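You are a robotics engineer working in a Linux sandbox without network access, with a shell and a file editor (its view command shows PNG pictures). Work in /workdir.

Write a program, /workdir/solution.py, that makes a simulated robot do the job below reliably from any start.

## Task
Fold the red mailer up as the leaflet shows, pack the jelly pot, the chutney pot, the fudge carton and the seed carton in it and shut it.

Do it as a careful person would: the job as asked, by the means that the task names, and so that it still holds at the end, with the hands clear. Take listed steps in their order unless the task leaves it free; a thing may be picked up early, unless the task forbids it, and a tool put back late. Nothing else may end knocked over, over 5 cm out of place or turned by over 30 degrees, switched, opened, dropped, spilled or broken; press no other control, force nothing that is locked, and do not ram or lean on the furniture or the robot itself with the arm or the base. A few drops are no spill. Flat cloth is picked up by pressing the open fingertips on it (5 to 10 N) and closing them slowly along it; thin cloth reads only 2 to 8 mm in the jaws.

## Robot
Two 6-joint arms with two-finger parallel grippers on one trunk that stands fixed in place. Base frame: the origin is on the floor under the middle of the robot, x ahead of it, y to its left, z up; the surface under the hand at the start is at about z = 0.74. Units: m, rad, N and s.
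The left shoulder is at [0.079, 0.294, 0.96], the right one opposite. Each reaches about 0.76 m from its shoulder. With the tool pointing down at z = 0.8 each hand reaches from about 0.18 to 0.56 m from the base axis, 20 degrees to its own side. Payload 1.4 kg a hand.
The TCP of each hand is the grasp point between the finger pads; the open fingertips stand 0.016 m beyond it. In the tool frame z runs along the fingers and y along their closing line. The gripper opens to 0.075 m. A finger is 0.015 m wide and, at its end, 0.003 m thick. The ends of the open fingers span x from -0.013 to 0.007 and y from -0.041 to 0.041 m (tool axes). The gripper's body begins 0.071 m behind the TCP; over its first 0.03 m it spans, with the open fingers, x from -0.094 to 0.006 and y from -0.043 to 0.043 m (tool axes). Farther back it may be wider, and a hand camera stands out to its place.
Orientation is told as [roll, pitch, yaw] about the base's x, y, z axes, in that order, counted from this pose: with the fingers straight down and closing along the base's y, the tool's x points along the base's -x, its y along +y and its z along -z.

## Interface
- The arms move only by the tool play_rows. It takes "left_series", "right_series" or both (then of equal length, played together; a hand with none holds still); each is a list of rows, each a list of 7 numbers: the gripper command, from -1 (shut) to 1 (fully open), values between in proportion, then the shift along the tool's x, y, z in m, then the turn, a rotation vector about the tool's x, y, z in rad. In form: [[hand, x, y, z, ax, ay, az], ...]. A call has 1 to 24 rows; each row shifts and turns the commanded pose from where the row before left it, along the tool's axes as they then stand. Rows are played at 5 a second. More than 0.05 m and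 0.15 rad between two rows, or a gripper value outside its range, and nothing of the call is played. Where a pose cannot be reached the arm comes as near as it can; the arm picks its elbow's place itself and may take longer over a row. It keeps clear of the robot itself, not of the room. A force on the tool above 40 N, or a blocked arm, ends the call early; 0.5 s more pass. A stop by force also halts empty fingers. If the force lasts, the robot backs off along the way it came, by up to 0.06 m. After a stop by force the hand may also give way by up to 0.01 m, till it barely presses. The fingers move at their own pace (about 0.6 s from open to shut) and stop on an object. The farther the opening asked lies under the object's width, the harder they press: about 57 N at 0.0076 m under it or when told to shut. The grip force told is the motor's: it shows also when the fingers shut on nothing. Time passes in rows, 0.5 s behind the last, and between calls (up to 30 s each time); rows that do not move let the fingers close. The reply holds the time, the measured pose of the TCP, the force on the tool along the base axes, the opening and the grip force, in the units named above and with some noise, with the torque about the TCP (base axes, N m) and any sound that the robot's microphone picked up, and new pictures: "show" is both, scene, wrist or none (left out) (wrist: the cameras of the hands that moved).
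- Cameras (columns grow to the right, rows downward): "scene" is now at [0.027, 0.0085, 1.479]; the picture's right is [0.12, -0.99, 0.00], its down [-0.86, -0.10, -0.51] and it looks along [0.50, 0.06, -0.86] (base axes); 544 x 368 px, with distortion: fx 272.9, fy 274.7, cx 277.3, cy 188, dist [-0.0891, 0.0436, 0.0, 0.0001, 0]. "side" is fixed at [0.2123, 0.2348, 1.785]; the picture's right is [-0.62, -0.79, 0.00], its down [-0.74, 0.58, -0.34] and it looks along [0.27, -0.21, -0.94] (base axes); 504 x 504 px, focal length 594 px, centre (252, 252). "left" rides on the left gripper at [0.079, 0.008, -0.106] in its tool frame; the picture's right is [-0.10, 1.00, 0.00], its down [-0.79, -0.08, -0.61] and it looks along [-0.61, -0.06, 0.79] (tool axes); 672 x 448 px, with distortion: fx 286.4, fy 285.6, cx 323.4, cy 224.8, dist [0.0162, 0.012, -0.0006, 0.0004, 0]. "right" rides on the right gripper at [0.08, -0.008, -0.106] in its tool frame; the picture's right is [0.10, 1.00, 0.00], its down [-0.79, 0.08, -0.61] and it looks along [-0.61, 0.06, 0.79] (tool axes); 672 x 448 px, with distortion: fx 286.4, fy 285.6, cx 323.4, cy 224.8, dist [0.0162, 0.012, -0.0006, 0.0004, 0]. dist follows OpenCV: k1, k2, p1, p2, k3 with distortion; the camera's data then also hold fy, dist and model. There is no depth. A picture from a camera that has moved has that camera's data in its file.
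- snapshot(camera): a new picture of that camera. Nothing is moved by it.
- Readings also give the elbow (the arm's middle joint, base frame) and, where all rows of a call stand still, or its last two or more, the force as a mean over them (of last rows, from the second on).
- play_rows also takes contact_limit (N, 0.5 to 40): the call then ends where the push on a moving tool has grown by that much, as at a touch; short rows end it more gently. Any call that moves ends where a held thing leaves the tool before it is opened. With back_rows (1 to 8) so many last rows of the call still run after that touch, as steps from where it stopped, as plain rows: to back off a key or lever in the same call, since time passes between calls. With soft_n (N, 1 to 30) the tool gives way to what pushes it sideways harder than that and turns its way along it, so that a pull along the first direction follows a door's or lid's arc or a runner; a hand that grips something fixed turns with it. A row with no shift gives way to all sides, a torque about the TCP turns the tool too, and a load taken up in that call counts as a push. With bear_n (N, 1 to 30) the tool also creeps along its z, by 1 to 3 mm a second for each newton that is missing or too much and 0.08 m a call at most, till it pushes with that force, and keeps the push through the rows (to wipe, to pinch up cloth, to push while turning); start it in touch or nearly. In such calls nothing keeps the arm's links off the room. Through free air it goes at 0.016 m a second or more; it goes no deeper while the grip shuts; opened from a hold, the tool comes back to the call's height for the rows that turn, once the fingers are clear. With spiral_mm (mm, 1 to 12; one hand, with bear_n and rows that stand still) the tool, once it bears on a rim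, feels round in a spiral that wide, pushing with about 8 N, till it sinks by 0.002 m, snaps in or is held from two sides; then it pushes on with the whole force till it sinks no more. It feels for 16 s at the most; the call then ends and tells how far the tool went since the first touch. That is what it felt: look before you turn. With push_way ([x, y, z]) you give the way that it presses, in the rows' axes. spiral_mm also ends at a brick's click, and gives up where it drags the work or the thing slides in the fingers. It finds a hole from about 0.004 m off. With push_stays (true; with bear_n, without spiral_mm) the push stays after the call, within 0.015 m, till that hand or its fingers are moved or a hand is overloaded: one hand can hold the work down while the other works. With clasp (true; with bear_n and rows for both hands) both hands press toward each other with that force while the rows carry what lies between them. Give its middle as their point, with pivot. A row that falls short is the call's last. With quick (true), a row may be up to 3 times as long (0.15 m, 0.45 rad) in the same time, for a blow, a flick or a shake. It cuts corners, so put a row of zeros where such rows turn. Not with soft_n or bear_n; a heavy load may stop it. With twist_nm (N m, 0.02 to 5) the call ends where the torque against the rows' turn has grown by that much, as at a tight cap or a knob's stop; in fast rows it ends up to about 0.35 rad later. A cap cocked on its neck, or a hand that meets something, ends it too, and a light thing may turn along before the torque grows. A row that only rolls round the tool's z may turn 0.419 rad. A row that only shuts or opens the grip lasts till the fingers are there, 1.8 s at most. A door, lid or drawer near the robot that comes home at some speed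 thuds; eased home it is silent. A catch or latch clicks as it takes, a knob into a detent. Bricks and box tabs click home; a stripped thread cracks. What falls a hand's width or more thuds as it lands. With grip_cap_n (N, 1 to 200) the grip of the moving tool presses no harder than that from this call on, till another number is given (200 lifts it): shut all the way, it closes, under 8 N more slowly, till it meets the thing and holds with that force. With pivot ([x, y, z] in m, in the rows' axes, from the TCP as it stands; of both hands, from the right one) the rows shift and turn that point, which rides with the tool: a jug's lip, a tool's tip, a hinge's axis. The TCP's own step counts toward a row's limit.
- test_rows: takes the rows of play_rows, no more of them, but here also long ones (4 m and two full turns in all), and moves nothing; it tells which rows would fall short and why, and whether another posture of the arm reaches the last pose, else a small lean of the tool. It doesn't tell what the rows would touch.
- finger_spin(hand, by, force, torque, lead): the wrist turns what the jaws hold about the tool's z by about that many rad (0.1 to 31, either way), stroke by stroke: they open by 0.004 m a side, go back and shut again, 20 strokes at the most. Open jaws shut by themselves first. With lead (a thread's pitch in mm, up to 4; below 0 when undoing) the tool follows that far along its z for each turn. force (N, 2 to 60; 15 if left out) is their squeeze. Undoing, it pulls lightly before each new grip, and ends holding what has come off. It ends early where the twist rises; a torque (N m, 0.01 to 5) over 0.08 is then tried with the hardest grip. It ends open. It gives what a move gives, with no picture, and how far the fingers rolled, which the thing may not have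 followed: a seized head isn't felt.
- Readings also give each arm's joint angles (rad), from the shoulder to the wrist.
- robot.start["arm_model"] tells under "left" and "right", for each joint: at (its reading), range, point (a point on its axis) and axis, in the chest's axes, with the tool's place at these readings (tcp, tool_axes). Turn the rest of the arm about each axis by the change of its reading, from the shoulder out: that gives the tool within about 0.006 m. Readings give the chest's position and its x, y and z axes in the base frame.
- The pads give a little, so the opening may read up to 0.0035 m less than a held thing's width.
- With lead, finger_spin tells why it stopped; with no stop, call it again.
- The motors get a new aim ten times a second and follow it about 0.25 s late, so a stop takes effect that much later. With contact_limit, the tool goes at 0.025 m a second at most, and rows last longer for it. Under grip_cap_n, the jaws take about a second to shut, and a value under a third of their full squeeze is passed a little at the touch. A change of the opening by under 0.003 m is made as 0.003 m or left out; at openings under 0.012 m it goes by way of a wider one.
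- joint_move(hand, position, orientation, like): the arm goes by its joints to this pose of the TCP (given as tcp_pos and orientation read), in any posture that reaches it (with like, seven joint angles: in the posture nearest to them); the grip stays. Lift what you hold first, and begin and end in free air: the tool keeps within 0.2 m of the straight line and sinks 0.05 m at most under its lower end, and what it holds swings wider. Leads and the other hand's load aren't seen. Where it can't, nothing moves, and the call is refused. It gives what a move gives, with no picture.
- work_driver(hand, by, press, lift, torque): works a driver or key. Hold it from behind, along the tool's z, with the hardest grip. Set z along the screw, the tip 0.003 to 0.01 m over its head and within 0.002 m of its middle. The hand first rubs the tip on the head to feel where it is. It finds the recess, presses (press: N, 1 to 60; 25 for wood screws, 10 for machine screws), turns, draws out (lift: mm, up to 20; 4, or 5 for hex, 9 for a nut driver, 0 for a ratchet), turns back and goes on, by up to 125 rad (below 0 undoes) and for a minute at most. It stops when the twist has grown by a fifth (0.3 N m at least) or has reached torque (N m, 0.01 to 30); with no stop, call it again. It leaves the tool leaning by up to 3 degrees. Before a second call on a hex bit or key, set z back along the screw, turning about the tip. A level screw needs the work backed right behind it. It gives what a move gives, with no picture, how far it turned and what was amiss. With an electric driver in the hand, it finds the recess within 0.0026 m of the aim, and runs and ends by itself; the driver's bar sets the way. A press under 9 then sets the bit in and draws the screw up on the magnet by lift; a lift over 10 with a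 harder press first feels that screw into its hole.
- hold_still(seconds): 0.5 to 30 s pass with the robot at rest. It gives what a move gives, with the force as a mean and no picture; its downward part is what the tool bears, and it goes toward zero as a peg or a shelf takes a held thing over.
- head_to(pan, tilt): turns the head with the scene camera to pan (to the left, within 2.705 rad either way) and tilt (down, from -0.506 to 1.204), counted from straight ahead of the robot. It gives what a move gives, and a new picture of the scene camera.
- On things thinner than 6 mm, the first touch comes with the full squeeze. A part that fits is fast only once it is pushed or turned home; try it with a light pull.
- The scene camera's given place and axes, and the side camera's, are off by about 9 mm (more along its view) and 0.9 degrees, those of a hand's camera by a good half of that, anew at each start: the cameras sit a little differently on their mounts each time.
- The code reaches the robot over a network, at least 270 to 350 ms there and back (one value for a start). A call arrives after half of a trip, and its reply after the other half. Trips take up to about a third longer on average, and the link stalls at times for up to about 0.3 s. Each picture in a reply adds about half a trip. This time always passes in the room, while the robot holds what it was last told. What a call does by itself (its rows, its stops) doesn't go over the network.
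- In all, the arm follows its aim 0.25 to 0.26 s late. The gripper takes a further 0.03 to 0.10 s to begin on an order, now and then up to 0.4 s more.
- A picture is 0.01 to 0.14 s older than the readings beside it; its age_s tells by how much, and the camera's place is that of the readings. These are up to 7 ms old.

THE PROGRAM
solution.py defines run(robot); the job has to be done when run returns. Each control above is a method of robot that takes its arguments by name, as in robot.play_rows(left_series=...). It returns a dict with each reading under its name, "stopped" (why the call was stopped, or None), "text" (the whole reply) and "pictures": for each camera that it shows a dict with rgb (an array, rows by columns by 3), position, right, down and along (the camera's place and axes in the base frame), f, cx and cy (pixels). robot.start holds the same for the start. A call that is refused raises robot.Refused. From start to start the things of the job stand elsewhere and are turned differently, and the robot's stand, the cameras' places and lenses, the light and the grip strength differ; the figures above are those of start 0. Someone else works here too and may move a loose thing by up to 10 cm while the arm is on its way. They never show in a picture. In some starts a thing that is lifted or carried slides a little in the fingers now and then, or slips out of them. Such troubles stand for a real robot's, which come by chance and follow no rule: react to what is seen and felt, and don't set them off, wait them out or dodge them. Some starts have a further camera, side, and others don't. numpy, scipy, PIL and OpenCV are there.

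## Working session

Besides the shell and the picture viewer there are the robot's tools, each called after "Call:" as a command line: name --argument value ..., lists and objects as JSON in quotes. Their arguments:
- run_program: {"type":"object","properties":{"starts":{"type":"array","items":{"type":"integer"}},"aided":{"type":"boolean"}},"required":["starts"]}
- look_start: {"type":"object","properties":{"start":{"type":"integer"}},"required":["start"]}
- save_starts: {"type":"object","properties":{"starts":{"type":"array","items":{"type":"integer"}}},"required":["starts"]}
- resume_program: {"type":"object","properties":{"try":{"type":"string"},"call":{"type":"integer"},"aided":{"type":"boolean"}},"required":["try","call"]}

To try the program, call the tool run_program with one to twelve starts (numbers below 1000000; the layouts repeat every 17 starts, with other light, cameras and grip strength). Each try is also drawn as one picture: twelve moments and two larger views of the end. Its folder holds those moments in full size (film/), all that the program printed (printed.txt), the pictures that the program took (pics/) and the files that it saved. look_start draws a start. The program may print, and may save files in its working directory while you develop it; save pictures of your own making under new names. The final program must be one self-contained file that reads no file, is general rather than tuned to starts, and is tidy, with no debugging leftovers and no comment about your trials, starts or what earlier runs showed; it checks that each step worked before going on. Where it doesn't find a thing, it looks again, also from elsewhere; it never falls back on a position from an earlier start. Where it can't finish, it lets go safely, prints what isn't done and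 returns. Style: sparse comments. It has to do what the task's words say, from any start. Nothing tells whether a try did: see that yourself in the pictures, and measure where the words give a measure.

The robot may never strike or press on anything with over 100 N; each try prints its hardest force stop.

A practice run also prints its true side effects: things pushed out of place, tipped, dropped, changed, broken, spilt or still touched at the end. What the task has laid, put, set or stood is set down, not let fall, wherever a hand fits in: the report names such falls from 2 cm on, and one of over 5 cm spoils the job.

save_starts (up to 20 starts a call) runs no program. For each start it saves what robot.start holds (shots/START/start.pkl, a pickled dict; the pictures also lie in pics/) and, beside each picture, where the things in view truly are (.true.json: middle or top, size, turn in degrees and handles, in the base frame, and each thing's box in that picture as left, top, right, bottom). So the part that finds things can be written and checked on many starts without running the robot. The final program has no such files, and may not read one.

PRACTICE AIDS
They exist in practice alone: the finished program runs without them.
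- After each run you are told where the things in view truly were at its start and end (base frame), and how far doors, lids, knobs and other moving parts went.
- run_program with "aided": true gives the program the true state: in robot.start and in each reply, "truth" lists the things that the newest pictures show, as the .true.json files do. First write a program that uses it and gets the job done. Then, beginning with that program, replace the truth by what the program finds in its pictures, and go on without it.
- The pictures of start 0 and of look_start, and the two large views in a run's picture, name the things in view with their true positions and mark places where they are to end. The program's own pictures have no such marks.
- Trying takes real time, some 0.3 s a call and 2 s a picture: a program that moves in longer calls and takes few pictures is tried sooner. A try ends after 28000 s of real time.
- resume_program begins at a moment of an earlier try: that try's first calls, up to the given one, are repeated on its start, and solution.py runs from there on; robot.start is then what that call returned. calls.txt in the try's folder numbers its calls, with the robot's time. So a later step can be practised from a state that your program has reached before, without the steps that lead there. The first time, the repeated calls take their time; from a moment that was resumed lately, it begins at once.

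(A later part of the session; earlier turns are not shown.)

```bash
cd /workdir; cat src/model.py src/track.py
```

```text
# The mailer. Its frame: u to the right, v toward the lid, w up from the table.
CARD = .003


def _mirror(half):
    return half + [(-u, v) for u, v in reversed(half)]


def _panels():
    notch = [(10.5 * np.sin(a), -116.5 + 10.5 * np.cos(a)) for a in np.radians([15, 45, 70, 90])]
    corner = [(62 + 25 * np.cos(a), 259.5 + 25 * np.sin(a)) for a in np.radians([0, 22, 45, 68, 90])]
    ear = [(100, 62.5), (149, 62.5), (154, 66), (154, 99.5), (128.5, 113.5), (100, 115.5)]
    out = {'base': (None, (0, 0), (1, 0), _mirror([(103, -59), (103, 59)])),
           'front': ('base', (0, -59), (-1, 0), _mirror(notch + [(100, -116.5), (100, -59)])),
           'back': ('base', (0, 59), (1, 0), _mirror([(100, 59), (100, 117.2)])),
           'lid': ('back', (0, 117.2), (1, 0), _mirror([(92, 117.2), (92, 232)])),
           'tuck': ('lid', (0, 232), (1, 0), _mirror([(87, 232)] + corner))}
    for s, n in ((1, 'R'), (-1, 'L')):
        for name, parent, at, poly in (
                ('fear', 'front', 100, [(u, -v) for u, v in ear]),
                ('bear', 'back', 100, ear),
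                ('outer', 'base', 103, [(103, -60.5), (161.2, -60.5), (161.2, 60.5), (103, 60.5)]),
                ('top', 'outer' + n, 161.2, [(161.2, -56.5), (168, -56.5), (168, 56.5), (161.2, 56.5)]),
                ('inner', 'top' + n, 168, [(168, -56), (222.5, -53.5), (222.5, 53.5), (168, 56)]),
                ('wing', 'lid', 92, [(92, 119.5), (102, 123), (112, 131), (122, 142), (133, 157), (140, 170),
                                     (140, 208), (92, 225)])):
            out[name + n] = (parent, (s * at, 0), (0, -s), [(s * u, v) for u, v in poly])
    table = {}
    for name, (parent, at, axis, poly) in out.items():
        poly = np.array(poly, float) / 1000
        if cv2.contourArea(poly.astype(np.float32), True) < 0:
            poly = poly[::-1]
        table[name] = (parent, vec(at[0] / 1000, at[1] / 1000, CARD / 2), vec(*axis, 0), poly)
    return table


PANELS = _panels()
NAMES = list(PANELS)
HINGES = NAMES[1:]
SLOTS = [np.array([(s * .093, t * .019), (s * .098, t * .019), (s * .098, t * .043), (s * .093, t * .043)])
         for s in (1, -1) for t in (1, -1)]


def frames(ang):
    """Each panel's turn and shift from the flat blank, for hinge angles in degrees."""
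    out = {'base': (np.eye(3), np.zeros(3))}
    for name in HINGES:
        parent, at, axis, _ = PANELS[name]
        R, t = out[parent]
        J = rotv(axis * np.radians(ang.get(name, 0.)))
        out[name] = (R @ J, t + R @ (at - J @ at))
    return out


def inside(poly, pts):
    a, b = poly, np.roll(poly, -1, 0)
    x, y = pts[:, :1], pts[:, 1:2]
    cross = ((a[:, 1] > y) != (b[:, 1] > y)) & (
        x < a[:, 0] + (y - a[:, 1]) * (b[:, 0] - a[:, 0]) / (b[:, 1] - a[:, 1] + 1e-12))
    return cross.sum(1) % 2 == 1


def _cut_edges(step=.004):
    """Points on the blank's cut edges: panel, place, outward normal."""
    rows = []
    loops = [(k, PANELS[n][3], 1) for k, n in enumerate(NAMES)]
    loops += [(0, p if cv2.contourArea(p.astype(np.float32), True) > 0 else p[::-1], -1) for p in SLOTS]
    for k, poly, sign in loops:
        for a, b in zip(poly, np.roll(poly, -1, 0)):
            size = np.linalg.norm(b - a)
            n = max(1, int(size / step))
            out = sign * vec(b[1] - a[1], a[0] - b[0]) / size
            for p in a + np.outer((np.arange(n) + .5) / n, b - a):
                beyond = (p + .0007 * out)[None]
                if sign < 0 or not any(inside(PANELS[m][3], beyond)[0] for m in NAMES):
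                    if not (abs(p[0]) > .22 and .017 < abs(p[1]) < .045):
                        rows.append((k, *p, *out))
    rows = np.array(rows)
    return rows[:, 0].astype(int), rows[:, 1:3], rows[:, 3:]


EDGE_PANEL, EDGE_AT, EDGE_OUT = _cut_edges()


def hidden(F, eye, pts, own):
    """Which points (mailer frame) another panel hides from the eye."""
    hid = np.zeros(len(pts), bool)
    for k, name in enumerate(NAMES):
        R, t = F[name]
        e, P = R.T @ (eye - t), (pts - t) @ R
        for w in (.0002, CARD - .0002):
            f = (w - e[2]) / (P[:, 2] - e[2] + 1e-12)
            sel = np.flatnonzero((f > 0) & (f < .999) & (own != k) & ~hid)
            if len(sel):
                hid[sel] = inside(PANELS[name][3], e[:2] + f[sel, None] * (P[sel, :2] - e[:2]))
    return hid


class View:
    """A picture with its camera; R and p may be corrected afterwards."""

    def __init__(self, pic):
        self.rgb = np.asarray(pic['rgb'])
        U, _, Vt = np.linalg.svd(np.c_[pic['right'], pic['down'], pic['along']])
        self.R, self.p = U @ Vt, np.array(pic['position'], float)
        self.f = vec(pic['f'], pic.get('fy', pic['f']))
        self.c = vec(pic['cx'], pic['cy']) - .5
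        self.k = np.array(pic.get('dist', np.zeros(5)), float)
        self.h, self.w = self.rgb.shape[:2]
        self.img = cv2.GaussianBlur(self.rgb.astype(np.float32), (0, 0), .6)

    def pixels(self, Q):
        xy = Q[:, :2] / np.maximum(Q[:, 2:], 1e-3)
        r2 = np.minimum((xy ** 2).sum(1, keepdims=True), 3.)
        k1, k2, p1, p2, k3 = self.k
        tang = 2 * xy * (xy @ vec(p2, p1))[:, None] + r2 * vec(p2, p1)
        return (xy * (1 + r2 * (k1 + r2 * (k2 + r2 * k3))) + tang) * self.f + self.c

    def project(self, P):
        return self.pixels((np.atleast_2d(P) - self.p) @ self.R)

    def rays(self, px):
        K = np.array([[self.f[0], 0, self.c[0]], [0, self.f[1], self.c[1]], [0, 0, 1]])
        xy = cv2.undistortPointsIter(np.asarray(px, float).reshape(-1, 1, 2), K, self.k, None, None,
                                     (3, 30, 1e-9)).reshape(-1, 2)
        return np.c_[xy, np.ones(len(xy))]

    def on_level(self, px, z):
        d = self.rays(px) @ self.R.T
        return self.p + d * ((z - self.p[2]) / d[:, 2:])

    def sees(self, px, rim=3):
        return (px[..., 0] > rim) & (px[..., 0] < self.w - 1 - rim) & (px[..., 1] > rim) & (px[..., 1] < self.h - 1 - rim)

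    def sample(self, px, img=None):
        px = px.astype(np.float32)
        return cv2.remap(self.img if img is None else img, px[..., 0], px[..., 1], cv2.INTER_LINEAR,
                         borderMode=cv2.BORDER_REPLICATE)


def redness(c):
    return np.log((c[..., 0] + 6) / (c[..., 1] + 6))


def finger_apex(view, guess):
    """The top of a grey finger's outline near a pixel, or None."""
    x0, y0 = int(guess[0]) - 45, int(guess[1]) - 45
    c = view.img[y0:y0 + 105, x0:x0 + 90]
    tint = np.log((c[..., 0] + 6) / (c[..., 2] + 6))
    grey = cv2.morphologyEx((tint < .36).astype(np.uint8), cv2.MORPH_OPEN, np.ones((2, 2)))
    _, lab = cv2.connectedComponents(grey)
    ids, count = np.unique(lab[-1][lab[-1] > 0], return_counts=True)
    if not len(ids):
        return None
    body = lab == ids[count.argmax()]
    top = np.flatnonzero(body.any(1))[0]
    if top < 8 or top > 85 or not 2 < body[top + 6].sum() < 16 or not 9 < body[top + 18].sum() < 32:
        return None
    mid = int(np.flatnonzero(body[top + 2]).mean())
    if not 12 <= mid <= 77:
        return None
    warm = (c[..., 0] - c[..., 2])[top - 7:top + 9, mid - 12:mid + 13]
    around = warm[~(cv2.dilate(body.astype(np.uint8), np.ones((5, 5)))[top - 7:top + 9, mid - 12:mid + 13] > 0)]
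    back, core = np.median(around), np.percentile(warm[11:], 8)
    if back - core < 20 or np.percentile(around, 5) < core + .55 * (back - core):
        return None
    fine = cv2.resize(warm, None, fx=8, fy=8, interpolation=cv2.INTER_CUBIC) < (back + core) / 2
    rows = np.flatnonzero(fine.sum(1) >= 16)
    if not len(rows):
        return None
    xs = np.nonzero(fine[rows[0]:rows[0] + 24])[1]
    return vec(x0 + mid - 12 + (xs.mean() + .5) / 8 - .5, y0 + top - 7 + rows[0] / 8 - .5)


def camera_shift(view, p, R, gap):
    """How far the hand camera truly sits from its told place (tool axes), from the two open fingertips."""
    tips = np.array([p + R @ (APEX + vec(0, s * (gap / 2 + APEX_SIDE), 0)) for s in (-1, 1)])
    px = [finger_apex(view, g) for g in view.project(tips)]
    if px[0] is None or px[1] is None:
        return None
    A, b = np.zeros((3, 3)), np.zeros(3)
    for d, t in zip(view.rays(px) @ view.R.T, tips):
        N = np.eye(3) - np.outer(unit(d), unit(d))
        A, b = A + N, b + N @ t
    shift = R.T @ (np.linalg.solve(A, b) - view.p)
    return shift if np.linalg.norm(shift) < .025 else None


APEX, APEX_SIDE = vec(.004, 0, .016), .0016


def hand_hulls(p, R, gap):
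    """Convex pieces that cover a gripper with its camera."""
    out = []
    for s in (-1, 1):
        rings = [[(x, s * (gap / 2 + y), z) for x in xs for y in (0, thick)] for xs, thick, z in
                 (((.005, -.005), .003, .016), ((.006, -.028), .008, -.008), ((.006, -.075), .028, -.06))]
        out += [rings[0] + rings[1], rings[1] + rings[2]]
    wide = max(.045, gap / 2 + .028)
    for xs, ys, zs in (((-.1, .008), (-wide, wide), (-.092, -.056)), ((-.075, -.013), (-.031, .031), (-.2, -.09)),
                       ((.07, .105), (-.022, .022), (-.135, -.1)), ((-.02, .08), (-.012, .012), (-.14, -.118))):
        out.append([(x, y, z) for x in xs for y in ys for z in zs])
    return [p + np.array(h) @ R.T for h in out]


def arm_hulls(hand, q):
    links = fk(hand, q, True)[2]
    ball = np.array([(x, y, z) for x in (-1, 0, 1) for y in (-1, 0, 1) for z in (-1, 0, 1) if x or y or z], float)
    ball /= np.linalg.norm(ball, axis=1, keepdims=True)
    return [np.r_[links[i][0] + ball * r, links[i + 1][0] + ball * r] for i, r in ((1, .06), (2, .065), (3, .058))]


def cover(view, hulls, grow):
    mask = np.zeros((view.h, view.w), np.uint8)
    for h in hulls:
        Q = (h - view.p) @ view.R
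        Q = Q[Q[:, 2] > .02]
        if len(Q) > 2:
            cv2.fillConvexPoly(mask, cv2.convexHull(np.clip(view.pixels(Q), -3000, 3000).astype(np.int32)), 1)
    return cv2.dilate(mask, np.ones((2 * grow + 1,) * 2, np.uint8)) > 0


class Mailer:
    def __init__(self, o, yaw, ang=None):
        self.o, self.yaw, self.ang = np.array(o, float), float(yaw), dict(ang or {})

    @property
    def R(self):
        return rz(self.yaw)

    def copy(self):
        return Mailer(self.o, self.yaw, self.ang)

    def world(self, pts):
        return self.o + np.asarray(pts, float) @ self.R.T

    def local(self, pts):
        return (np.asarray(pts, float) - self.o) @ self.R


def place(F, panel, flat):
    R, t = np.array([F[n][0] for n in NAMES]), np.array([F[n][1] for n in NAMES])
    return np.einsum('nij,nj->ni', R[panel], flat) + t[panel]


def match_edges(view, m, reach, skip=()):
    """Looks for the end of the red across each visible cut edge."""
    F, eye = frames(m.ang), m.local(view.p)
    up = np.array([(F[n][0].T @ (eye - F[n][1]))[2] > CARD / 2 for n in NAMES])
    flat = np.c_[EDGE_AT, CARD * up[EDGE_PANEL]]
    P = place(F, EDGE_PANEL, flat)
    px = view.project(m.world(P))
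    across = view.project(m.world(place(F, EDGE_PANEL, flat + .003 * np.c_[EDGE_OUT, 0 * flat[:, 0]]))) - px
    along = view.project(m.world(place(F, EDGE_PANEL, flat + .003 * np.c_[-EDGE_OUT[:, 1], EDGE_OUT[:, 0], 0 * flat[:, 0]]))) - px
    n = np.c_[along[:, 1], -along[:, 0]] / (np.linalg.norm(along, axis=1, keepdims=True) + 1e-9)
    width = (n * across).sum(1)
    n *= np.sign(width)[:, None]
    ok = view.sees(px, 5) & (np.abs(width) > .12 * np.linalg.norm(along, axis=1))
    ok &= ((m.world(P) - view.p) @ view.R[:, 2] > .04) & ~np.isin(EDGE_PANEL, [NAMES.index(k) for k in skip])
    idx = np.flatnonzero(ok)
    idx = idx[~view.blind[px[idx, 1].astype(int), px[idx, 0].astype(int)]]
    idx = idx[~hidden(F, eye, P[idx], EDGE_PANEL[idx])]
    if not len(idx):
        return None
    px, n = px[idx], n[idx]
    s = np.arange(-reach - 4, reach + 4.1, .5)
    line = px[:, None] + s[:, None] * n[:, None]
    col = view.sample(line)
    red = np.clip((redness(col) - view.red_from) / .25 + .5, 0, 1)
    run = np.cumsum(red, 1)
    i = np.arange(8, len(s) - 8)
    score = (run[:, i - 1] - run[:, i - 7]) / 6 - (run[:, i + 3] - run[:, i]) / 3
    best = (score * np.exp(-.25 * (s[i] / max(reach, 3)) ** 2)).argmax(1)
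    k, j = np.arange(len(idx)), i[best]
    a, b = col[k, j - 5], col[k, j + 4]
    mix = ((col[k[:, None], j[:, None] + np.arange(-5, 5)] - b[:, None]) * (a - b)[:, None]).sum(2)
    mix = np.clip(mix / (((a - b) ** 2).sum(1)[:, None] + 1e-6), 0, 1)
    found = px + (s[j] - 2.75 + .5 * mix.sum(1))[:, None] * n
    good = (score[k, best] > .5) & view.sees(found)
    at = np.clip(found, 0, [view.w - 1, view.h - 1]).astype(int)
    good &= ~view.blind[at[:, 1], at[:, 0]]
    return dict(panel=EDGE_PANEL[idx][good], flat=flat[idx][good], px=found[good], n=n[good], tried=EDGE_PANEL[idx])


def fit(m, views, pose_sd=None, ang_sd=None, reaches=(14, 8, 4, 3), skip=()):
    """Fits the mailer (pose_sd: m, deg; ang_sd: deg by hinge) and each view's pose (view.sd: m, deg) to the edges."""
    m0, ang_sd = m.copy(), ang_sd or {}
    hinges = list(ang_sd)
    own = [pose_sd[0], pose_sd[0], pose_sd[1]] if pose_sd else [1e-6] * 3
    sd = np.array(own + [ang_sd[k] for k in hinges] + [x for v in views for x in [v.sd[0]] * 3 + [v.sd[1]] * 3])
    n0 = 3 + len(hinges)
    base = [(v.p.copy(), v.R.copy()) for v in views]

    def mailer(x):
        return Mailer(m0.o + [x[0], x[1], 0], m0.yaw + x[2],
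                      {**m0.ang, **{k: m0.ang.get(k, 0.) + d for k, d in zip(hinges, x[3:n0])}})

    def aim(i, y):
        v, (p, R) = views[i], base[i]
        turn = rotv(np.radians(y[3:]))
        v.p, v.R = v.pivot + turn @ (p - v.pivot) + y[:3], turn @ R

    def points(x, ms):
        mm = mailer(x)
        F = frames(mm.ang)
        return [None if e is None else mm.world(place(F, e['panel'], e['flat'])) for e in ms]

    def miss(v, e, P):
        return ((v.project(P) - e['px']) * e['n']).sum(1)

    x, H, ms = np.zeros(len(sd)), np.diag(1 / sd ** 2), []
    for reach in reaches:
        ms = [match_edges(v, mailer(x), reach, skip) for v in views]
        ms = [e if e is not None and len(e['px']) else None for e in ms]
        for scale in (reach / 2, reach / 4, max(reach / 8, .6)):
            H, g = np.diag(1 / sd ** 2), x / sd ** 2
            P = points(x, ms)
            moved = [points(x + np.eye(len(x))[k] * sd[k] * 1e-3, ms) for k in range(n0)]
            for i, (v, e) in enumerate(zip(views, ms)):
                if e is None:
                    continue
                at = np.arange(n0 + 6 * i, n0 + 6 * i + 6)
                r = miss(v, e, P[i])
                J = [miss(v, e, q[i]) - r for q in moved]
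                for k in at:
                    aim(i, (x + np.eye(len(x))[k] * sd[k] * 1e-3)[at])
                    J.append(miss(v, e, P[i]) - r)
                at = np.r_[np.arange(n0), at]
                J = np.array(J).T / (sd[at] * 1e-3)
                w = 1 / (1 + (r / scale) ** 2) ** 2 / max(scale, 1.5) ** 2
                H[np.ix_(at, at)] += J.T @ (J * w[:, None])
                g[at] += J.T @ (r * w)
                e['miss'] = r
            x = x - np.linalg.solve(H, g)
            for i in range(len(views)):
                aim(i, x[n0 + 6 * i:n0 + 6 * i + 6])
    out = mailer(x)
    spread = np.sqrt(np.diag(np.linalg.inv(H)))
    out.spread = dict(zip(['x', 'y', 'yaw'] + hinges, spread))
    out.hits, out.tried = np.zeros(len(NAMES)), np.zeros(len(NAMES))
    for i, (v, e) in enumerate(zip(views, ms)):
        v.match, v.spread = e, spread[n0 + 6 * i:n0 + 6 * i + 6]
        if e is not None:
            out.hits += np.bincount(e['panel'][np.abs(e['miss']) < 1.5], minlength=len(NAMES))
            out.tried += np.bincount(e['tried'], minlength=len(NAMES))
    out.cost = float((x ** 2 / sd ** 2).sum())
    return out
```

```bash
cd /workdir; cat src/job.py src/fold.py src/debug.py exp/x9.py
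```

```text
BACK = vec(-1, 0, 0)
U, V = vec(1, 0, 0), vec(0, 1, 0)
OTHER = {'left': 'right', 'right': 'left'}


def _blank_depth(cell=.002):
    mask = np.zeros((260, 260), np.uint8)
    for _, _, _, poly in PANELS.values():
        cv2.fillPoly(mask, [np.round((poly + (.26, .16)) / cell).astype(np.int32)], 1)
    return cv2.distanceTransform(mask, cv2.DIST_L2, 5) * cell


DEPTH = _blank_depth()


def depth_on_blank(uv):
    i = np.clip(np.round((uv[..., :2] + (.26, .16)) / .002).astype(int), 0, 259)
    return DEPTH[i[..., 1], i[..., 0]]


def rest(hand):
    return tool(vec(.3, .33 * SIDE[hand], TABLE + .2), -UP, BACK)


def pressing(hand, tip):
    out = vec(tip[0] - .06, tip[1] - .3 * SIDE[hand], 0)
    far = np.clip((np.linalg.norm(out) - .4) / .15, 0, 1)
    return tool(tip, vec(0, -.25 * SIDE[hand], -1) + .5 * far * unit(out), BACK)


class Job:
    def __init__(self, robot):
        self.robot, self.arms = robot, Arms(robot)
        self.box = None
        self.near_edge = .25

    def pose(self, tip, along, camera, at=TIP):
        """A hand pose given in the mailer's frame."""
        m = self.box
        return tool(m.world(tip), m.R @ np.asarray(along, float), m.R @ np.asarray(camera, float), at)

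    def clear(self, *hands, lift=.06):
        a = self.arms
        ways = {h: [a.raised(h, lift)] for h in hands}
        a.play({h: w + a.swing(h, rest(h), w[0]) for h, w in ways.items()})

    def strokes(self, shift, turn):
        """Two fingertip paths that drag the blank by shift and turn; the tips slip, so they go twice as far."""
        m, n = self.box, 6
        grid = np.array([(u, v, 0) for u in np.arange(-.21, .22, .02) for v in np.arange(-.1, .28, .02)])
        path = [m.world(grid[depth_on_blank(grid) > .012])]
        ok = np.ones(len(path[0]), bool)
        for i in range(n):
            o = m.o + shift * i / n
            path.append((path[-1] - o) @ rz(2 * turn / n).T + o + 2 * shift / n)
            after = Mailer(m.o + shift * (i + 1) / n, m.yaw + turn * (i + 1) / n)
            ok &= (depth_on_blank(after.local(path[-1])) > .015) & (path[-1][:, 0] > self.near_edge + .02)
        path = np.array(path)[:, ok & (path[0][:, 0] > self.near_edge + .02)]
        path = path[:, np.linalg.norm(path[-1] - path[0], axis=1) < .2]
        can = {h: path[:, [all(ik(h, *pressing(h, p + UP * z))[1] > .08 for p in path[::3, k] for z in (0, .06))
                           for k in range(path.shape[1])]] for h in SIDE}
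        if not can['left'].size or not can['right'].size:
            return None
        d = can['left'][:, :, None] - can['right'][:, None]
        apart = np.linalg.norm(d, axis=3).min(0)
        centre = np.linalg.norm((can['left'][0, :, None] + can['right'][0, None]) / 2 - m.world((0, .05, 0)), axis=2)
        score = np.where((d[..., 1].min(0) > .12) & (apart > .17), np.minimum(apart, .26) - .5 * centre, -1)
        i, j = np.unravel_index(score.argmax(), score.shape)
        return None if score[i, j] < 0 else {'left': can['left'][:, i], 'right': can['right'][:, j]}

    def drag(self, o, yaw):
        a = self.arms
        for _ in range(12):
            self.look()
            shift, turn = o - self.box.o, wrap(yaw - self.box.yaw, 180)
            if np.linalg.norm(shift) < .012 and abs(turn) < 4:
                return
            for part in (1, .75, .55, .4, .3, .2, .12):
                paths = self.strokes(shift * part, turn * part)
                if paths:
                    break
            else:
                raise Trouble('no way to drag the blank')
            a.play({h: a.swing(h, (*pressing(h, p[0] + UP * .05), 0)) for h, p in paths.items()})
            ways = {}
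            for h, p in paths.items():
                end = p[-1] + .012 * unit(p[-1] - p[-2])
                ways[h] = [pressing(h, q - UP * .009) for q in (*p[:-1], end)] + [pressing(h, p[-1] + UP * .05)]
            a.play(ways, step=.015)
        raise Trouble('the blank does not come into place')


def leaning(out, tilt):
    """The direction of fingers that come from the side `out`, tilted from the vertical."""
    return -out * sd(tilt) - UP * cd(tilt)


def behind(out, hinge, r, angle, off=0.):
    """A point at r from a hinge of the base, off behind a wall that stands at this angle."""
    return out * (hinge + r * cd(angle) + off * sd(angle)) + UP * (CARD / 2 + r * sd(angle) - off * cd(angle))


class Folding(Job):
    def pad(self, out, side, tip, tilt, gap=.07):
        """The open hand with its outer fingertip at tip."""
        return (*self.pose(tip + (UP * sd(tilt) - out * cd(tilt)) * gap / 2, leaning(out, tilt), side), gap)

    def hold(self, hand, tip, along, camera, force=17, via=()):
        a = self.arms
        first, *rest_ = [self.pose(p, along, camera) for p in (*via, tip + UP * .04, tip + UP * .015)]
        a.move(hand, *a.swing(hand, (*first, 0)), *rest_)
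        a.settle(hand)
        at = self.pose(tip, along, camera)
        a.move(hand, at, loaded(hand, *at, self.box.world(tip), -UP * force), step=.01)
        say(self, 'hold', [hand])  #D

    def prise(self, hand, out, side, hinge, size, upto, force, shift=0 * UP):
        """Lifts a flat flap by friction on its edge till its creases keep it off the table."""
        a = self.arms

        def at(r, angle, dz=0., along=0., down=0.):
            tip = behind(out, hinge, r, angle, CARD / 2) + UP * dz + shift
            p, R, gap = self.pad(out, side, tip, 16 - 1.3 * angle)
            push = -along * (out * cd(angle) + UP * sd(angle)) - down * UP
            return (*loaded(hand, p, R, self.box.world(tip), self.box.R @ push), gap)

        a.move(hand, *a.swing(hand, at(size + .012, 0, .04)), at(size + .012, 0, .012))
        a.settle(hand)
        a.move(hand, at(size + .012, 0, down=3), at(size - .012, 0, down=3), at(size - .005, 0, along=force, down=4), step=.006)
        say(self, 'push', [hand])  #D
        a.move(hand, *[at(size - .005, x, along=force) for x in np.linspace(0, upto, 9)], step=.012)
        say(self, 'up', [hand])  #D
        a.now = self.robot.hold_still(seconds=3)
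        say(self, 'wait', [hand])  #D
        a.move(hand, at(size + .025, upto), step=.02)
        say(self, 'off', [hand])  #D

    def wait(self, seconds):
        self.arms.now = self.robot.hold_still(seconds=seconds)

    def release(self, hand, by=.05):
        a = self.arms
        a.move(hand, a.raised(hand, .004), a.raised(hand, by), step=.02)

    def raise_lid(self, f, b, near):
        a = self.arms
        self.hold(f, vec(0, -.025, CARD), leaning(-V, 47), near)
        self.look()
        self.prise(b, V, near, .059, .2255, 32, 6)
        a.move(b, self.pad(V, near, V * .31 + UP * .04, 48), self.pad(V, near, V * .303 + UP * .012, 48))
        a.settle(b)
        a.move(b, self.pad(V, near, V * .303, 48), self.pad(V, near, V * .25, 48), step=.008)
        say(self, 'under', [b])  #D
        arc = [self.pad(V, near, behind(V, .059, .19, x, .003), min(48, 98 - .8 * x)) for x in range(10, 91, 10)]
        a.move(b, *arc, step=.025)
        self.wait(4)
        say(self, 'raised', [b])  #D
        a.move(b, *arc[:3:-1], self.pad(V, near, behind(V, .059, .26, 45), 45), step=.025)
        self.release(f, .03)
        say(self, 'out', [b])  #D

    def front_wall(self, f, b, near):
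        a = self.arms

        def on_lid(r, angle):
            return (*self.pose(behind(V, .059, r, angle, -.005), leaning(V, 25) - .2 * near, near), 0)

        def under(r, angle):
            return self.pose(behind(-V, .059, r, angle, .005), leaning(-V, 55), near)

        a.play({f: [self.pose(vec(0, -.15, .04), leaning(-V, 55), near), self.pose(vec(0, -.15, .012), leaning(-V, 55), near)],
                b: [on_lid(.26, 45), on_lid(.26, 62), on_lid(.15, 75)]})
        self.look()
        a.move(b, *[on_lid(.15, x) for x in (60, 45, 30, 15)], step=.015)
        say(self, 'tipped')  #D
        a.move(f, self.pose(vec(0, -.082, .008), leaning(-V, 55), near), step=.015)
        say(self, 'under', [f])  #D
        a.move(b, *[on_lid(.15, x) for x in (30, 50, 75)], step=.015)
        self.look()
        self.hold(b, vec(0, .003, CARD), leaning(V, 25) - .15 * near, near)
        self.look()
        for x in (45, 90, 120, 150):
            a.move(f, *[under(.042, y) for y in (x - 30, x - 15, x)], step=.01)
            say(self, f'a{x}')  #D
        self.wait(6)
        say(self, 'waited')  #D
        a.move(f, under(.042, 120), under(.042, 90), under(.045, 60), under(.09, 40), step=.012)
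        self.release(b, .09)
        say(self, 'front')  #D

    def back_wall(self, f, b, near):
        a = self.arms

        def under(r, angle, tilt):
            return self.pose(behind(V, .059, r, angle, .005), leaning(V, tilt), near)

        a.move(b, under(.15, 75, 25), under(.27, 62, 30), under(.28, 35, 50), under(.25, 22, 55), under(.13, 30, 55))
        self.look()
        self.hold(f, vec(0, .01, CARD), leaning(-V, 25) - .15 * near, near, via=[vec(0, -.1, .1), vec(0, -.01, .09)])
        self.look()
        a.move(b, under(.11, 55, 55), under(.1, 75, 52), under(.09, 100, 42), under(.09, 108, 40), step=.015)
        self.wait(3)
        say(self, 'second')  #D
        a.move(b, under(.1, 75, 52), under(.11, 50, 55), step=.015)
        self.release(f, .08)
        a.move(f, *[self.pose(p, leaning(-V, 55), near) for p in (vec(0, -.09, .08), vec(0, -.09, .02), vec(0, -.067, .008))])
        say(self, 'block')  #D
        for x in (80, 100, 125, 145, 162):
            a.move(b, under(.06, x, np.clip(130 - .8 * x, 15, 52)), step=.012)
            say(self, f'a{x}')  #D
        self.wait(6)
        say(self, 'waited')  #D
        a.move(b, under(.06, 125, 30), under(.07, 90, 45), under(.11, 55, 55), step=.015)
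        a.move(f, self.pose(vec(0, -.12, .04), leaning(-V, 50), near))
        say(self, 'back')  #D


import time, pickle
np.set_printoptions(precision=3, suppress=True, linewidth=200)
STD = ('t:', 'left_', 'right_', 'chest', 'head', 'left joints', 'right joints', 'stops so far')
TRUE_NAME = {'front': 'front wall', 'back': 'back wall', 'lid': 'lid', 'tuck': 'tuck flap'}
for _n, _s in (('R', 'right'), ('L', 'left')):
    for _a, _b in (('fear', 'front ear'), ('bear', 'back ear'), ('outer', 'outer wall'), ('top', 'wall top'), ('inner', 'inner wall'), ('wing', 'lid wing')):
        TRUE_NAME[_a + _n] = _s + ' ' + _b


class Spy:
    """Wraps the robot: logs replies and keeps the truth."""
    def __init__(s, robot):
        s._r = robot; s.start = robot.start; s.Refused = robot.Refused; s.T = {}; s.fresh = set(); s.n = 0; s.t = 0; s.job = None
        s.note(robot.start, 'start')
    def note(s, r, name):
        if r.get('truth') is not None:
            s.fresh = set()
            for t in r['truth']: s.T[t['name']] = t; s.fresh.add(t['name'])
        s.t = r.get('t', s.t)
        with open('log.pkl', 'ab') as f: pickle.dump(dict(n=s.n, call=name, r=dict(r)), f)
        if s.job:
            a = s.job.arms; keep = {k: (v.__dict__ if isinstance(v, Mailer) else v) for k, v in s.job.__dict__.items() if k not in ('robot', 'arms')}
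            with open('state.pkl', 'ab') as f: pickle.dump(dict(t=s.t, n=s.n, arms=(a.aim, a.sent, a.lead, a.gap), T=s.T, job=keep), f)
    def __getattr__(s, name):
        f = getattr(s._r, name)
        def g(**kw):
            r = f(**kw); s.n += 1; s.note(r, name)
            if name in ('play_rows', 'hold_still'):
                extra = [l[:150] for l in r['text'].split('\n') if l and not l.startswith(STD)]
                if extra: print(f'  >>#{s.n}', extra)
            return r
        return g
    def ang(s):
        return {k: s.T['red mailer ' + v]['now'] for k, v in TRUE_NAME.items() if 'red mailer ' + v in s.T}
    def place(s):
        m = s.T['red mailer']; return vec(*m['centre'][:2], TABLE), m['yaw']
    def angles(s):
        return ' '.join(f"{k}={a:.0f}{'' if 'red mailer ' + TRUE_NAME[k] in s.fresh else '?'}" for k, a in s.ang().items() if abs(a) > .6)


def say(job, tag='', hands=SIDE, at=TIP):
    s, a, m = job.robot, job.arms, job.box
    o = f'#{s.n} {tag} '
    for h in hands:
        o += f"{h[0]}{np.round(m.local(a.point(h, at)) * 1e3).astype(int)} F{np.round(m.R.T @ a.push(h), 1)} g{a.opening(h) * 1e3:.0f} "
    if 'red mailer' in s.T:
        t = s.T['red mailer']
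        o += f"| M{np.round(m.local(vec(*t['centre'])) * 1e3).astype(int)} y{wrap(t['yaw'] - m.yaw, 180):.0f} t{t['tilt']} | {s.angles()}"
    print(o)


def fingers(job, hand, tag=''):
    a, m, s = job.arms, job.box, job.robot
    g = a.opening(hand) / 2 + .0015
    print(f'#{s.n} {tag}', *[np.round(m.local(a.point(hand, vec(.005, k * g, .016))) * 1e3).astype(int) for k in (1, -1)], 'F', np.round(m.R.T @ a.push(hand), 1),
          {k: v for k, v in s.ang().items() if abs(v) > .4}, np.round(m.local(vec(*s.T['red mailer']['centre'])) * 1e3).astype(int))


def begin(cls, robot, *runs):
    j = cls(Spy(robot)); j.robot.job = j
    for run in runs:
        with open(f'/workdir/runs/{run}/state.pkl', 'rb') as f:
            while f.peek(1):
                d = pickle.load(f)
                if abs(d['t'] - robot.start['t']) < .06:
                    j.arms.aim, j.arms.sent, j.arms.lead, j.arms.gap = d['arms']; j.robot.T = {**d['T'], **j.robot.T}
                    for k, v in d['job'].items():
                        if isinstance(v, dict) and 'yaw' in v and 'ang' in v: v = Mailer(v['o'], v['yaw'], v['ang'])
                        setattr(j, k, v)
                    return j
    if runs: print('STATE NOT FOUND')
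    return j


class T(Folding):
    def look(s):
        s.robot.snapshot(camera='scene'); s.box = Mailer(*s.robot.place(), s.robot.ang())
def run(robot):
    j = begin(T, robot); a = j.arms; j.look()
    near = U * np.sign(j.box.R.T @ BACK)[0]; f, b = 'left', 'right'
    j.raise_lid(f, b, near); j.front_wall(f, b, near)
    if j.robot.ang()['front'] > 30: j.back_wall(f, b, near)
    j.look()
```

```bash
cd /workdir; cat runs/036_start9/printed.txt; ls runs/036_start9 runs/036_start9/film; cat geo.py; cat t2.py
```

```text
#5 hold l[ -3 -30  -2] F[ -0.1   0.6 -14.8] g0 | M[0 0 1] y0 t0 | 
#10 push r[  1 246   9] F[-0.3 -6.4  0.3] g70 | M[0 0 1] y0 t0 | 
#11 up r[ -3 215  99] F[ 0.7 -5.6 -2.1] g70 | M[0 0 1] y0 t0 | back=13 lid=21 tuck=5
#12 wait r[ -3 214  99] F[ 0.7 -5.6 -2. ] g70 | M[0 0 1] y0 t0 | back=12 lid=22 tuck=5
#13 off r[  2 240 118] F[-0.1 -0.4  0.9] g70 | M[0 0 1] y0 t0 | lid=6
#16 under r[ -1 228  25] F[-0.3 -0.7 -0.8] g70 | M[0 0 1] y0 t0 | lid=8
#18 raised r[ -3  36 206] F[ 0.3 -1.8 -1.4] g70 | M[0 0 1] y0 t0 | back=73 lid=20 tuck=2
#20 out r[ -3 216 211] F[ 0.  -0.1 -0.5] g70 | M[0 0 1] y0 t0 | back=36 lid=8 tuck=1
#23 tipped l[  -3 -149   16] F[-0.4  0.6 -0.5] g0 r[  0 202  45] F[-0.4 -0.5 -1.1] g0 | M[ 1 11 34] y0 t33 | back=34 lid=8 tuck=1
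#24 under l[ -1 -80  10] F[-0.1 -0.8  0.4] g0 | M[ 0 11 35] y0 t34 | back=34 lid=7 tuck=1
#29 hold r[2 4 6] F[ -0.5  -0.9 -18.3] g0 | M[  0 -10  10] y0 t9 | front=19 back=32 lid=7 tuck=1? outerR=2 outerL=2
#31 a45 l[   0 -101   12] F[0.1 1.2 3.3] g0 r[ 2 14  1] F[ -0.1  -0.1 -16.6] g0 | M[0 1 3] y0 t1 | front=25 back=31 lid=7 tuck=1? outerR=1 outerL=1
#32 a90 l[  1 -84  28] F[-1.   8.3  0. ] g0 r[ 2 14  0] F[  0.1   0.2 -16.3] g0 | M[0 1 1] y0 t0 | front=53 back=31 lid=7 tuck=1? outerR=1 outerL=1
#33 a120 l[ -1 -62  27] F[-1.3  8.7  0.5] g0 r[ 2 14  0] F[  0.1   0.2 -16.3] g0 | M[0 1 1] y0 t0 | front=90 back=31 lid=7 tuck=1? outerR=1 outerL=1
#34 a150 l[ -9 -41  22] F[-0.5  8.1 -0.7] g0 r[ 2 14  0] F[  0.1   0.2 -16.3] g0 | M[0 1 1] y0 t0 | front=135 back=31 lid=7 tuck=1? fearR=-1 fearL=-1
#35 waited l[ -9 -41  22] F[-0.5  8.1 -0.7] g0 r[ 2 15  0] F[  0.1   0.2 -16.3] g0 | M[0 1 1] y0 t0 | front=135 back=31 lid=7 tuck=1? fearR=-1 fearL=-1
#37 front l[  -3 -129   58] F[-0.4 -0.3  0.2] g0 r[ 4 14 86] F[-0.2  0.5  0.3] g0 | M[0 1 1] y0 t0 | front=79 back=31 lid=7 tuck=1? fearR=-1 fearL=-1
#43 hold l[ 5 -2 -4] F[  0.4   1.  -15.9] g0 | M[0 0 1] y0 t0 | front=79 back=31 lid=7 tuck=1 fearR=-1 fearL=-1?
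#46 second l[ 5 -1 -4] F[  0.4   0.9 -15.8] g0 r[ 1 43 86] F[-0.3 -2.1 -0.3] g0 | M[0 0 1] y0 t0 | front=79 back=94 lid=12 fearR=-1 fearL=-1?
#49 block l[ -2 -67  10] F[-0.2  0.6 -0.6] g0 r[  2 135  81] F[-1.  -0.7  0.3] g0 | M[0 0 1] y0 t0 | front=79 back=47 lid=9 fearR=-1 fearL=-1
#50 a80 l[ -2 -67   9] F[-0.2  0.7 -0.2] g0 r[ 4 76 56] F[-0.4  0.4  1.4] g0 | M[0 0 3] y-1 t2 | front=79 back=68 lid=9 fearR=-1 fearL=-1
#51 a100 l[ -2 -68   8] F[-0.1  1.1 -0.3] g0 r[ 2 58 57] F[-0.5 -1.7 -0.1] g0 | M[ 0 -1  3] y0 t2 | front=79 back=84 lid=8 fearR=-1 fearL=-1
#52 a125 l[ -2 -68   8] F[-0.1  1.1 -0.2] g0 r[ 1 36 54] F[-0.6 -3.6 -3.4] g0 | M[-1 -2  1] y0 t0 | front=79 back=108 lid=8 fearR=-1 fearL=-1
#53 a145 l[ -2 -68   8] F[-0.1  1.  -0.2] g0 r[ 2 15 45] F[-0.4 -1.9 -4. ] g0 | M[-1 -2  1] y0 t0 | front=79 back=133 lid=8 fearR=-1 fearL=-1
#54 a162 l[ -2 -68   8] F[-0.1  1.  -0.2] g0 r[ 2 11 41] F[-0.7 -3.7 -7.7] g0 | M[-1 -2  1] y0 t0 | front=79 back=138 lid=8 fearR=-1 bearR=-3 fearL=-1 bearL=-3
#55 waited l[ -2 -68   8] F[-0.1  1.  -0.2] g0 r[ 2  9 39] F[-0.7 -3.4 -7. ] g0 | M[-1 -2  1] y0 t0 | front=79 back=140 lid=8 fearR=-1 bearR=-9 fearL=-1 bearL=-9
#57 back l[  -4 -122   42] F[-0.3  2.7 -2.2] g0 r[  3 127  88] F[-1.1 -0.6  0.4] g0 | M[ 0 -2  1] y0 t0 | front=79 back=82 lid=8 fearR=-1 fearL=-1
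runs/036_start9:
calls.txt
film
film.png
log.pkl
pics
printed.txt
solution.py
state.pkl

runs/036_start9/film:
00_45s.png
01_45s.png
02_61s.png
03_73s.png
04_89s.png
05_103s.png
06_113s.png
07_128s.png
08_139s.png
09_148s.png
10_177s.png
11_182s.png
"""offline: exec src files + clearance tools"""
import numpy as np
from scipy.optimize import nnls
for f in ('kin','model','track','motion','job','fold'):
    exec(open(f'/workdir/src/{f}.py').read())
np.set_printoptions(precision=3, suppress=True, linewidth=200)
def dist(A,B):
    c=A.mean(0); A=A-c; B=B-c
    M=np.r_[np.c_[A.T,-B.T],[np.r_[np.ones(len(A)),np.zeros(len(B))]*30],[np.r_[np.zeros(len(A)),np.ones(len(B))]*30]]
    x,r=nnls(M,vec(0,0,0,30,30),maxiter=2000); return r
BODY=np.array([(x,y,z) for x in(-.1,.16) for y in(-.4,.4) for z in(.84,.93)])
def panels(m):
    F=frames(m.ang)
    return {n:m.world(np.r_[np.c_[p[3],0*p[3][:,0]],np.c_[p[3],0*p[3][:,0]+CARD]]@F[n][0].T+F[n][1]) for n,p in PANELS.items()}
def whole(h,pose,gap):
    q,room=ik(h,*pose[:2]); return hand_hulls(*pose[:2],gap),arm_hulls(h,q),room,q
PART=['tipA','fingA','tipB','fingB','body','wrist','cam','bracket']
def check(m,poses,tag='',skip_tips=True,show=True):
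    """poses: {hand:(p,R,gap)}"""
    P=panels(m); out=tag+' '; W={}; worst=1
    for h,ps in poses.items():
        H,A,room,q=whole(h,ps,ps[2] if len(ps)>2 else 0); W[h]=H+A[1:]
        d=sorted((dist(x,y),PART[i] if i<8 else 'arm',n) for i,x in enumerate(H+A[2:]) for n,y in P.items() if not(skip_tips and i in(0,2)))
        body=min(dist(x,BODY) for x in H[4:]+A[2:]); tab=min(x[:,2].min() for x in H[4:]+A[2:])-TABLE
        out+=f'| {h[0]} room {room:.2f}(J{np.argmin(np.minimum(q-Q_LO,Q_HI-q))+1}) body {body*1e3:.0f} tab {tab*1e3:.0f} {d[0][1]}-{d[0][2]} {d[0][0]*1e3:.0f} '
    if len(W)==2: out+=f"| hh {min(dist(x,y) for x in W['left'] for y in W['right'])*1e3:.0f}"
    if show: print(out)
    return out
def P(m,tip,along,camera,at=TIP): return tool(m.world(tip),m.R@np.asarray(along,float),m.R@np.asarray(camera,float),at)
from geo import *
for yc in (.0,.04):
  m=Mailer((.39,yc,TABLE),-180,{'back':85,'lid':8}); near=U
  j=Folding.__new__(Folding); j.box=m
  for tip,fw,ln in ((vec(0,.14,.15),.3,.6),(vec(0,.13,.25),.7,.2),(vec(0,.0,.25),.7,0),(vec(0,.0,.25),.9,0),(vec(0,0,.17),.5,0),(vec(0,0,.06),.3,0),(vec(.0,0,.003),.25,0),(vec(.0,0,.003),.25,-.1)):
    check(m,{'right':j.pose(tip,-UP-fw*near-ln*V,near)},f'{tip} {fw} {ln}')
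```

```bash
cd /workdir; cat tmp/lay.py; python3 tmp/lay.py; cat dev.py; nproc
```

```text
import json,glob,numpy as np
for s in range(17):
    T={}
    for f in glob.glob(f'shots/{s}/pics/*.true.json'):
        d=json.load(open(f))
        for t in (d if isinstance(d,list) else d['things']): T[t['name']]=t
    m=T['red mailer']; o=f"{s:2d} M({m['centre'][0]:.3f},{m['centre'][1]:.3f},{m['yaw']:.0f}) "
    for n in ('jelly pot','chutney pot','fudge carton','seed carton'):
        t=T.get(n)
        o+= f"{n[0]}({t['centre'][0]:.2f},{t['centre'][1]:.2f}) " if t else n[0]+'? '
    print(o,[k for k in T if not k.startswith('red mailer') and k.split()[-1] not in('pot','carton')], 'side' if glob.glob(f'shots/{s}/pics/*side.png') else '')
    if s==0:
        for k,t in T.items():
            if 'handles' in t: print('   ',k,t['handles'])
 0 M(0.458,0.014,86) j(0.57,0.36) c(0.38,0.31) f(0.55,-0.22) s(0.34,-0.29)  [] side
    red mailer right back ear [[0.386, 0.166, 0.741]]
    red mailer right lid wing [[0.28, 0.161, 0.741]]
    red mailer left lid wing [[0.26, -0.105, 0.741]]
    red mailer left back ear [[0.364, -0.126, 0.741]]
    red mailer right inner wall [[0.474, 0.23, 0.741]]
 1 M(0.372,0.095,-82) j(0.34,0.40) c(0.58,0.35) f(0.35,-0.21) s(0.47,-0.27)  [] side
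 2 M(0.421,0.091,-121) j(0.42,0.46) c(0.45,0.34) f(0.35,-0.30) s(0.46,-0.35)  [] side
 3 M(0.350,-0.067,8) j(0.23,0.24) c(0.33,0.26) f(0.35,-0.33) s(0.44,-0.34)  [] side
 4 M(0.489,0.062,-40) j(0.39,0.51) c(0.50,0.37) f(0.69,-0.19) s(0.46,-0.27)  [] side
 5 M(0.462,-0.146,-68) j(0.49,0.14) c(0.45,0.26) f(0.63,-0.51) s(0.49,-0.48)  [] side
 6 M(0.374,-0.029,-16) j(0.27,0.43) c(0.57,0.20) f(0.55,-0.36) s(0.36,-0.23)  [] side
 7 M(0.453,0.082,-34) j(0.42,0.34) c(0.31,0.33) f(0.57,-0.34) s(0.51,-0.14)  [] side
 8 M(0.421,0.074,-48) j(0.36,0.29) c(0.32,0.50) f(0.32,-0.26) s(0.50,-0.32)  [] side
 9 M(0.377,-0.114,-80) j(0.33,0.33) c(0.54,0.39) f(0.33,-0.47) s(0.40,-0.54)  [] side
10 M(0.437,-0.013,50) j(0.41,0.42) c(0.60,0.24) f(0.55,-0.20) s(0.40,-0.37)  [] side
11 M(0.336,0.114,-88) j(0.25,0.30) c(0.57,0.26) f(0.34,-0.20) s(0.30,-0.30)  [] side
12 M(0.317,0.119,-105) j(0.34,0.57) c(0.32,0.48) f(0.29,-0.17) s(0.41,-0.14)  [] side
13 M(0.439,-0.123,-133) j(0.38,0.13) c(0.61,0.27) f(0.44,-0.52) s(0.51,-0.42)  [] side
14 M(0.342,0.012,-85) j(0.49,0.52) c(0.26,0.37) f(0.23,-0.22) s(0.52,-0.24)  [] side
15 M(0.394,-0.038,-124) j(0.57,0.28) c(0.31,0.29) f(0.37,-0.45) s(0.37,-0.29)  [] side
16 M(0.300,-0.002,-103) j(0.24,0.37) c(0.38,0.45) f(0.27,-0.36) s(0.38,-0.27)  [] side
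exec(open('/workdir/src/kin.py').read()+open('/workdir/src/model.py').read()+open('/workdir/src/track.py').read())
import pickle
np.set_printoptions(precision=2,suppress=True,linewidth=200)
def pose(d,h): return np.array(d[h+'_tcp_pos']),Rot.from_euler('xyz',d[h+'_orientation']).as_matrix()@R0
def joints(d,h): return np.delete(d[h+'_joint angles'],2)
def load(f):
    out=[]
    with open(f,'rb') as f:
        while True:
            try: out.append(pickle.load(f))
            except EOFError: return out
AB={'front wall':'front','back wall':'back','lid':'lid','tuck flap':'tuck'}
for a,n in(('right','R'),('left','L')):
    AB.update({f'{a} front ear':'fear'+n,f'{a} back ear':'bear'+n,f'{a} outer wall':'outer'+n,f'{a} wall top':'top'+n,f'{a} inner wall':'inner'+n,f'{a} lid wing':'wing'+n})
def truth(T,old=None):
    ang=dict(old.ang) if old else {}; m=old
    for t in T or []:
        if t['name']=='red mailer': m=Mailer(vec(*t['centre'][:2],.74),t['yaw'])
        elif 'now' in t: ang[AB[t['name'][11:]]]=t['now']
    m=m.copy(); m.ang=ang
    return m
def mkview(pic,cam,r,shift):
    v=View(pic); v.red_from=.6; hulls=[]; own=[]
    if cam in SIDE:
        p,R=pose(r,cam); v.p=v.p+R@shift[cam]; v.pivot=p; v.sd=(.008,3.)
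        own=hand_hulls(p,R,r[cam+'_finger_gap'])[:5]; v.tool=(v.R.T@(p-v.p),v.R.T@R)
    else: v.pivot=v.p.copy(); v.sd=(.01,1.)
    for h in SIDE:
        if h!=cam: hulls+=hand_hulls(*pose(r,h),r[h+'_finger_gap'])+arm_hulls(h,joints(r,h))
    v.blind=cover(v,own,4)|cover(v,hulls,5)
    return v
def draw(v,m,sc=1):
    im=cv2.resize(v.rgb,None,fx=sc,fy=sc,interpolation=cv2.INTER_CUBIC)
    F=frames(m.ang); eye=m.local(v.p)
    for c in cv2.findContours(v.blind.astype(np.uint8),cv2.RETR_LIST,cv2.CHAIN_APPROX_NONE)[0]: cv2.polylines(im,[(c*sc).astype(np.int32)],True,(0,120,255),1)
    up=np.array([(F[n][0].T@(eye-F[n][1]))[2]>CARD/2 for n in NAMES]); P=place(F,EDGE_PANEL,np.c_[EDGE_AT,CARD*up[EDGE_PANEL]])
    for p in v.project(m.world(P[~hidden(F,eye,P,EDGE_PANEL)])):
        if np.abs(p).max()<2000: cv2.circle(im,tuple(((p+.5)*sc).astype(int)),1,(255,255,0),-1)
    if getattr(v,'match',None):
        for p,r in zip(v.match['px'],v.match['miss']): cv2.circle(im,tuple(((p+.5)*sc).astype(int)),1,(0,255,0) if abs(r)<1.5 else (255,0,255),-1)
    return im
def tile(ims,cols,out='/workdir/tmp/a.png'):
    h=max(i.shape[0] for i in ims);w=max(i.shape[1] for i in ims)
    W=np.zeros((h*((len(ims)+cols-1)//cols),w*cols,3),np.uint8)
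    for k,i in enumerate(ims): W[k//cols*h:k//cols*h+i.shape[0],k%cols*w:k%cols*w+i.shape[1]]=i
    cv2.imwrite(out,W[...,::-1])
2
```

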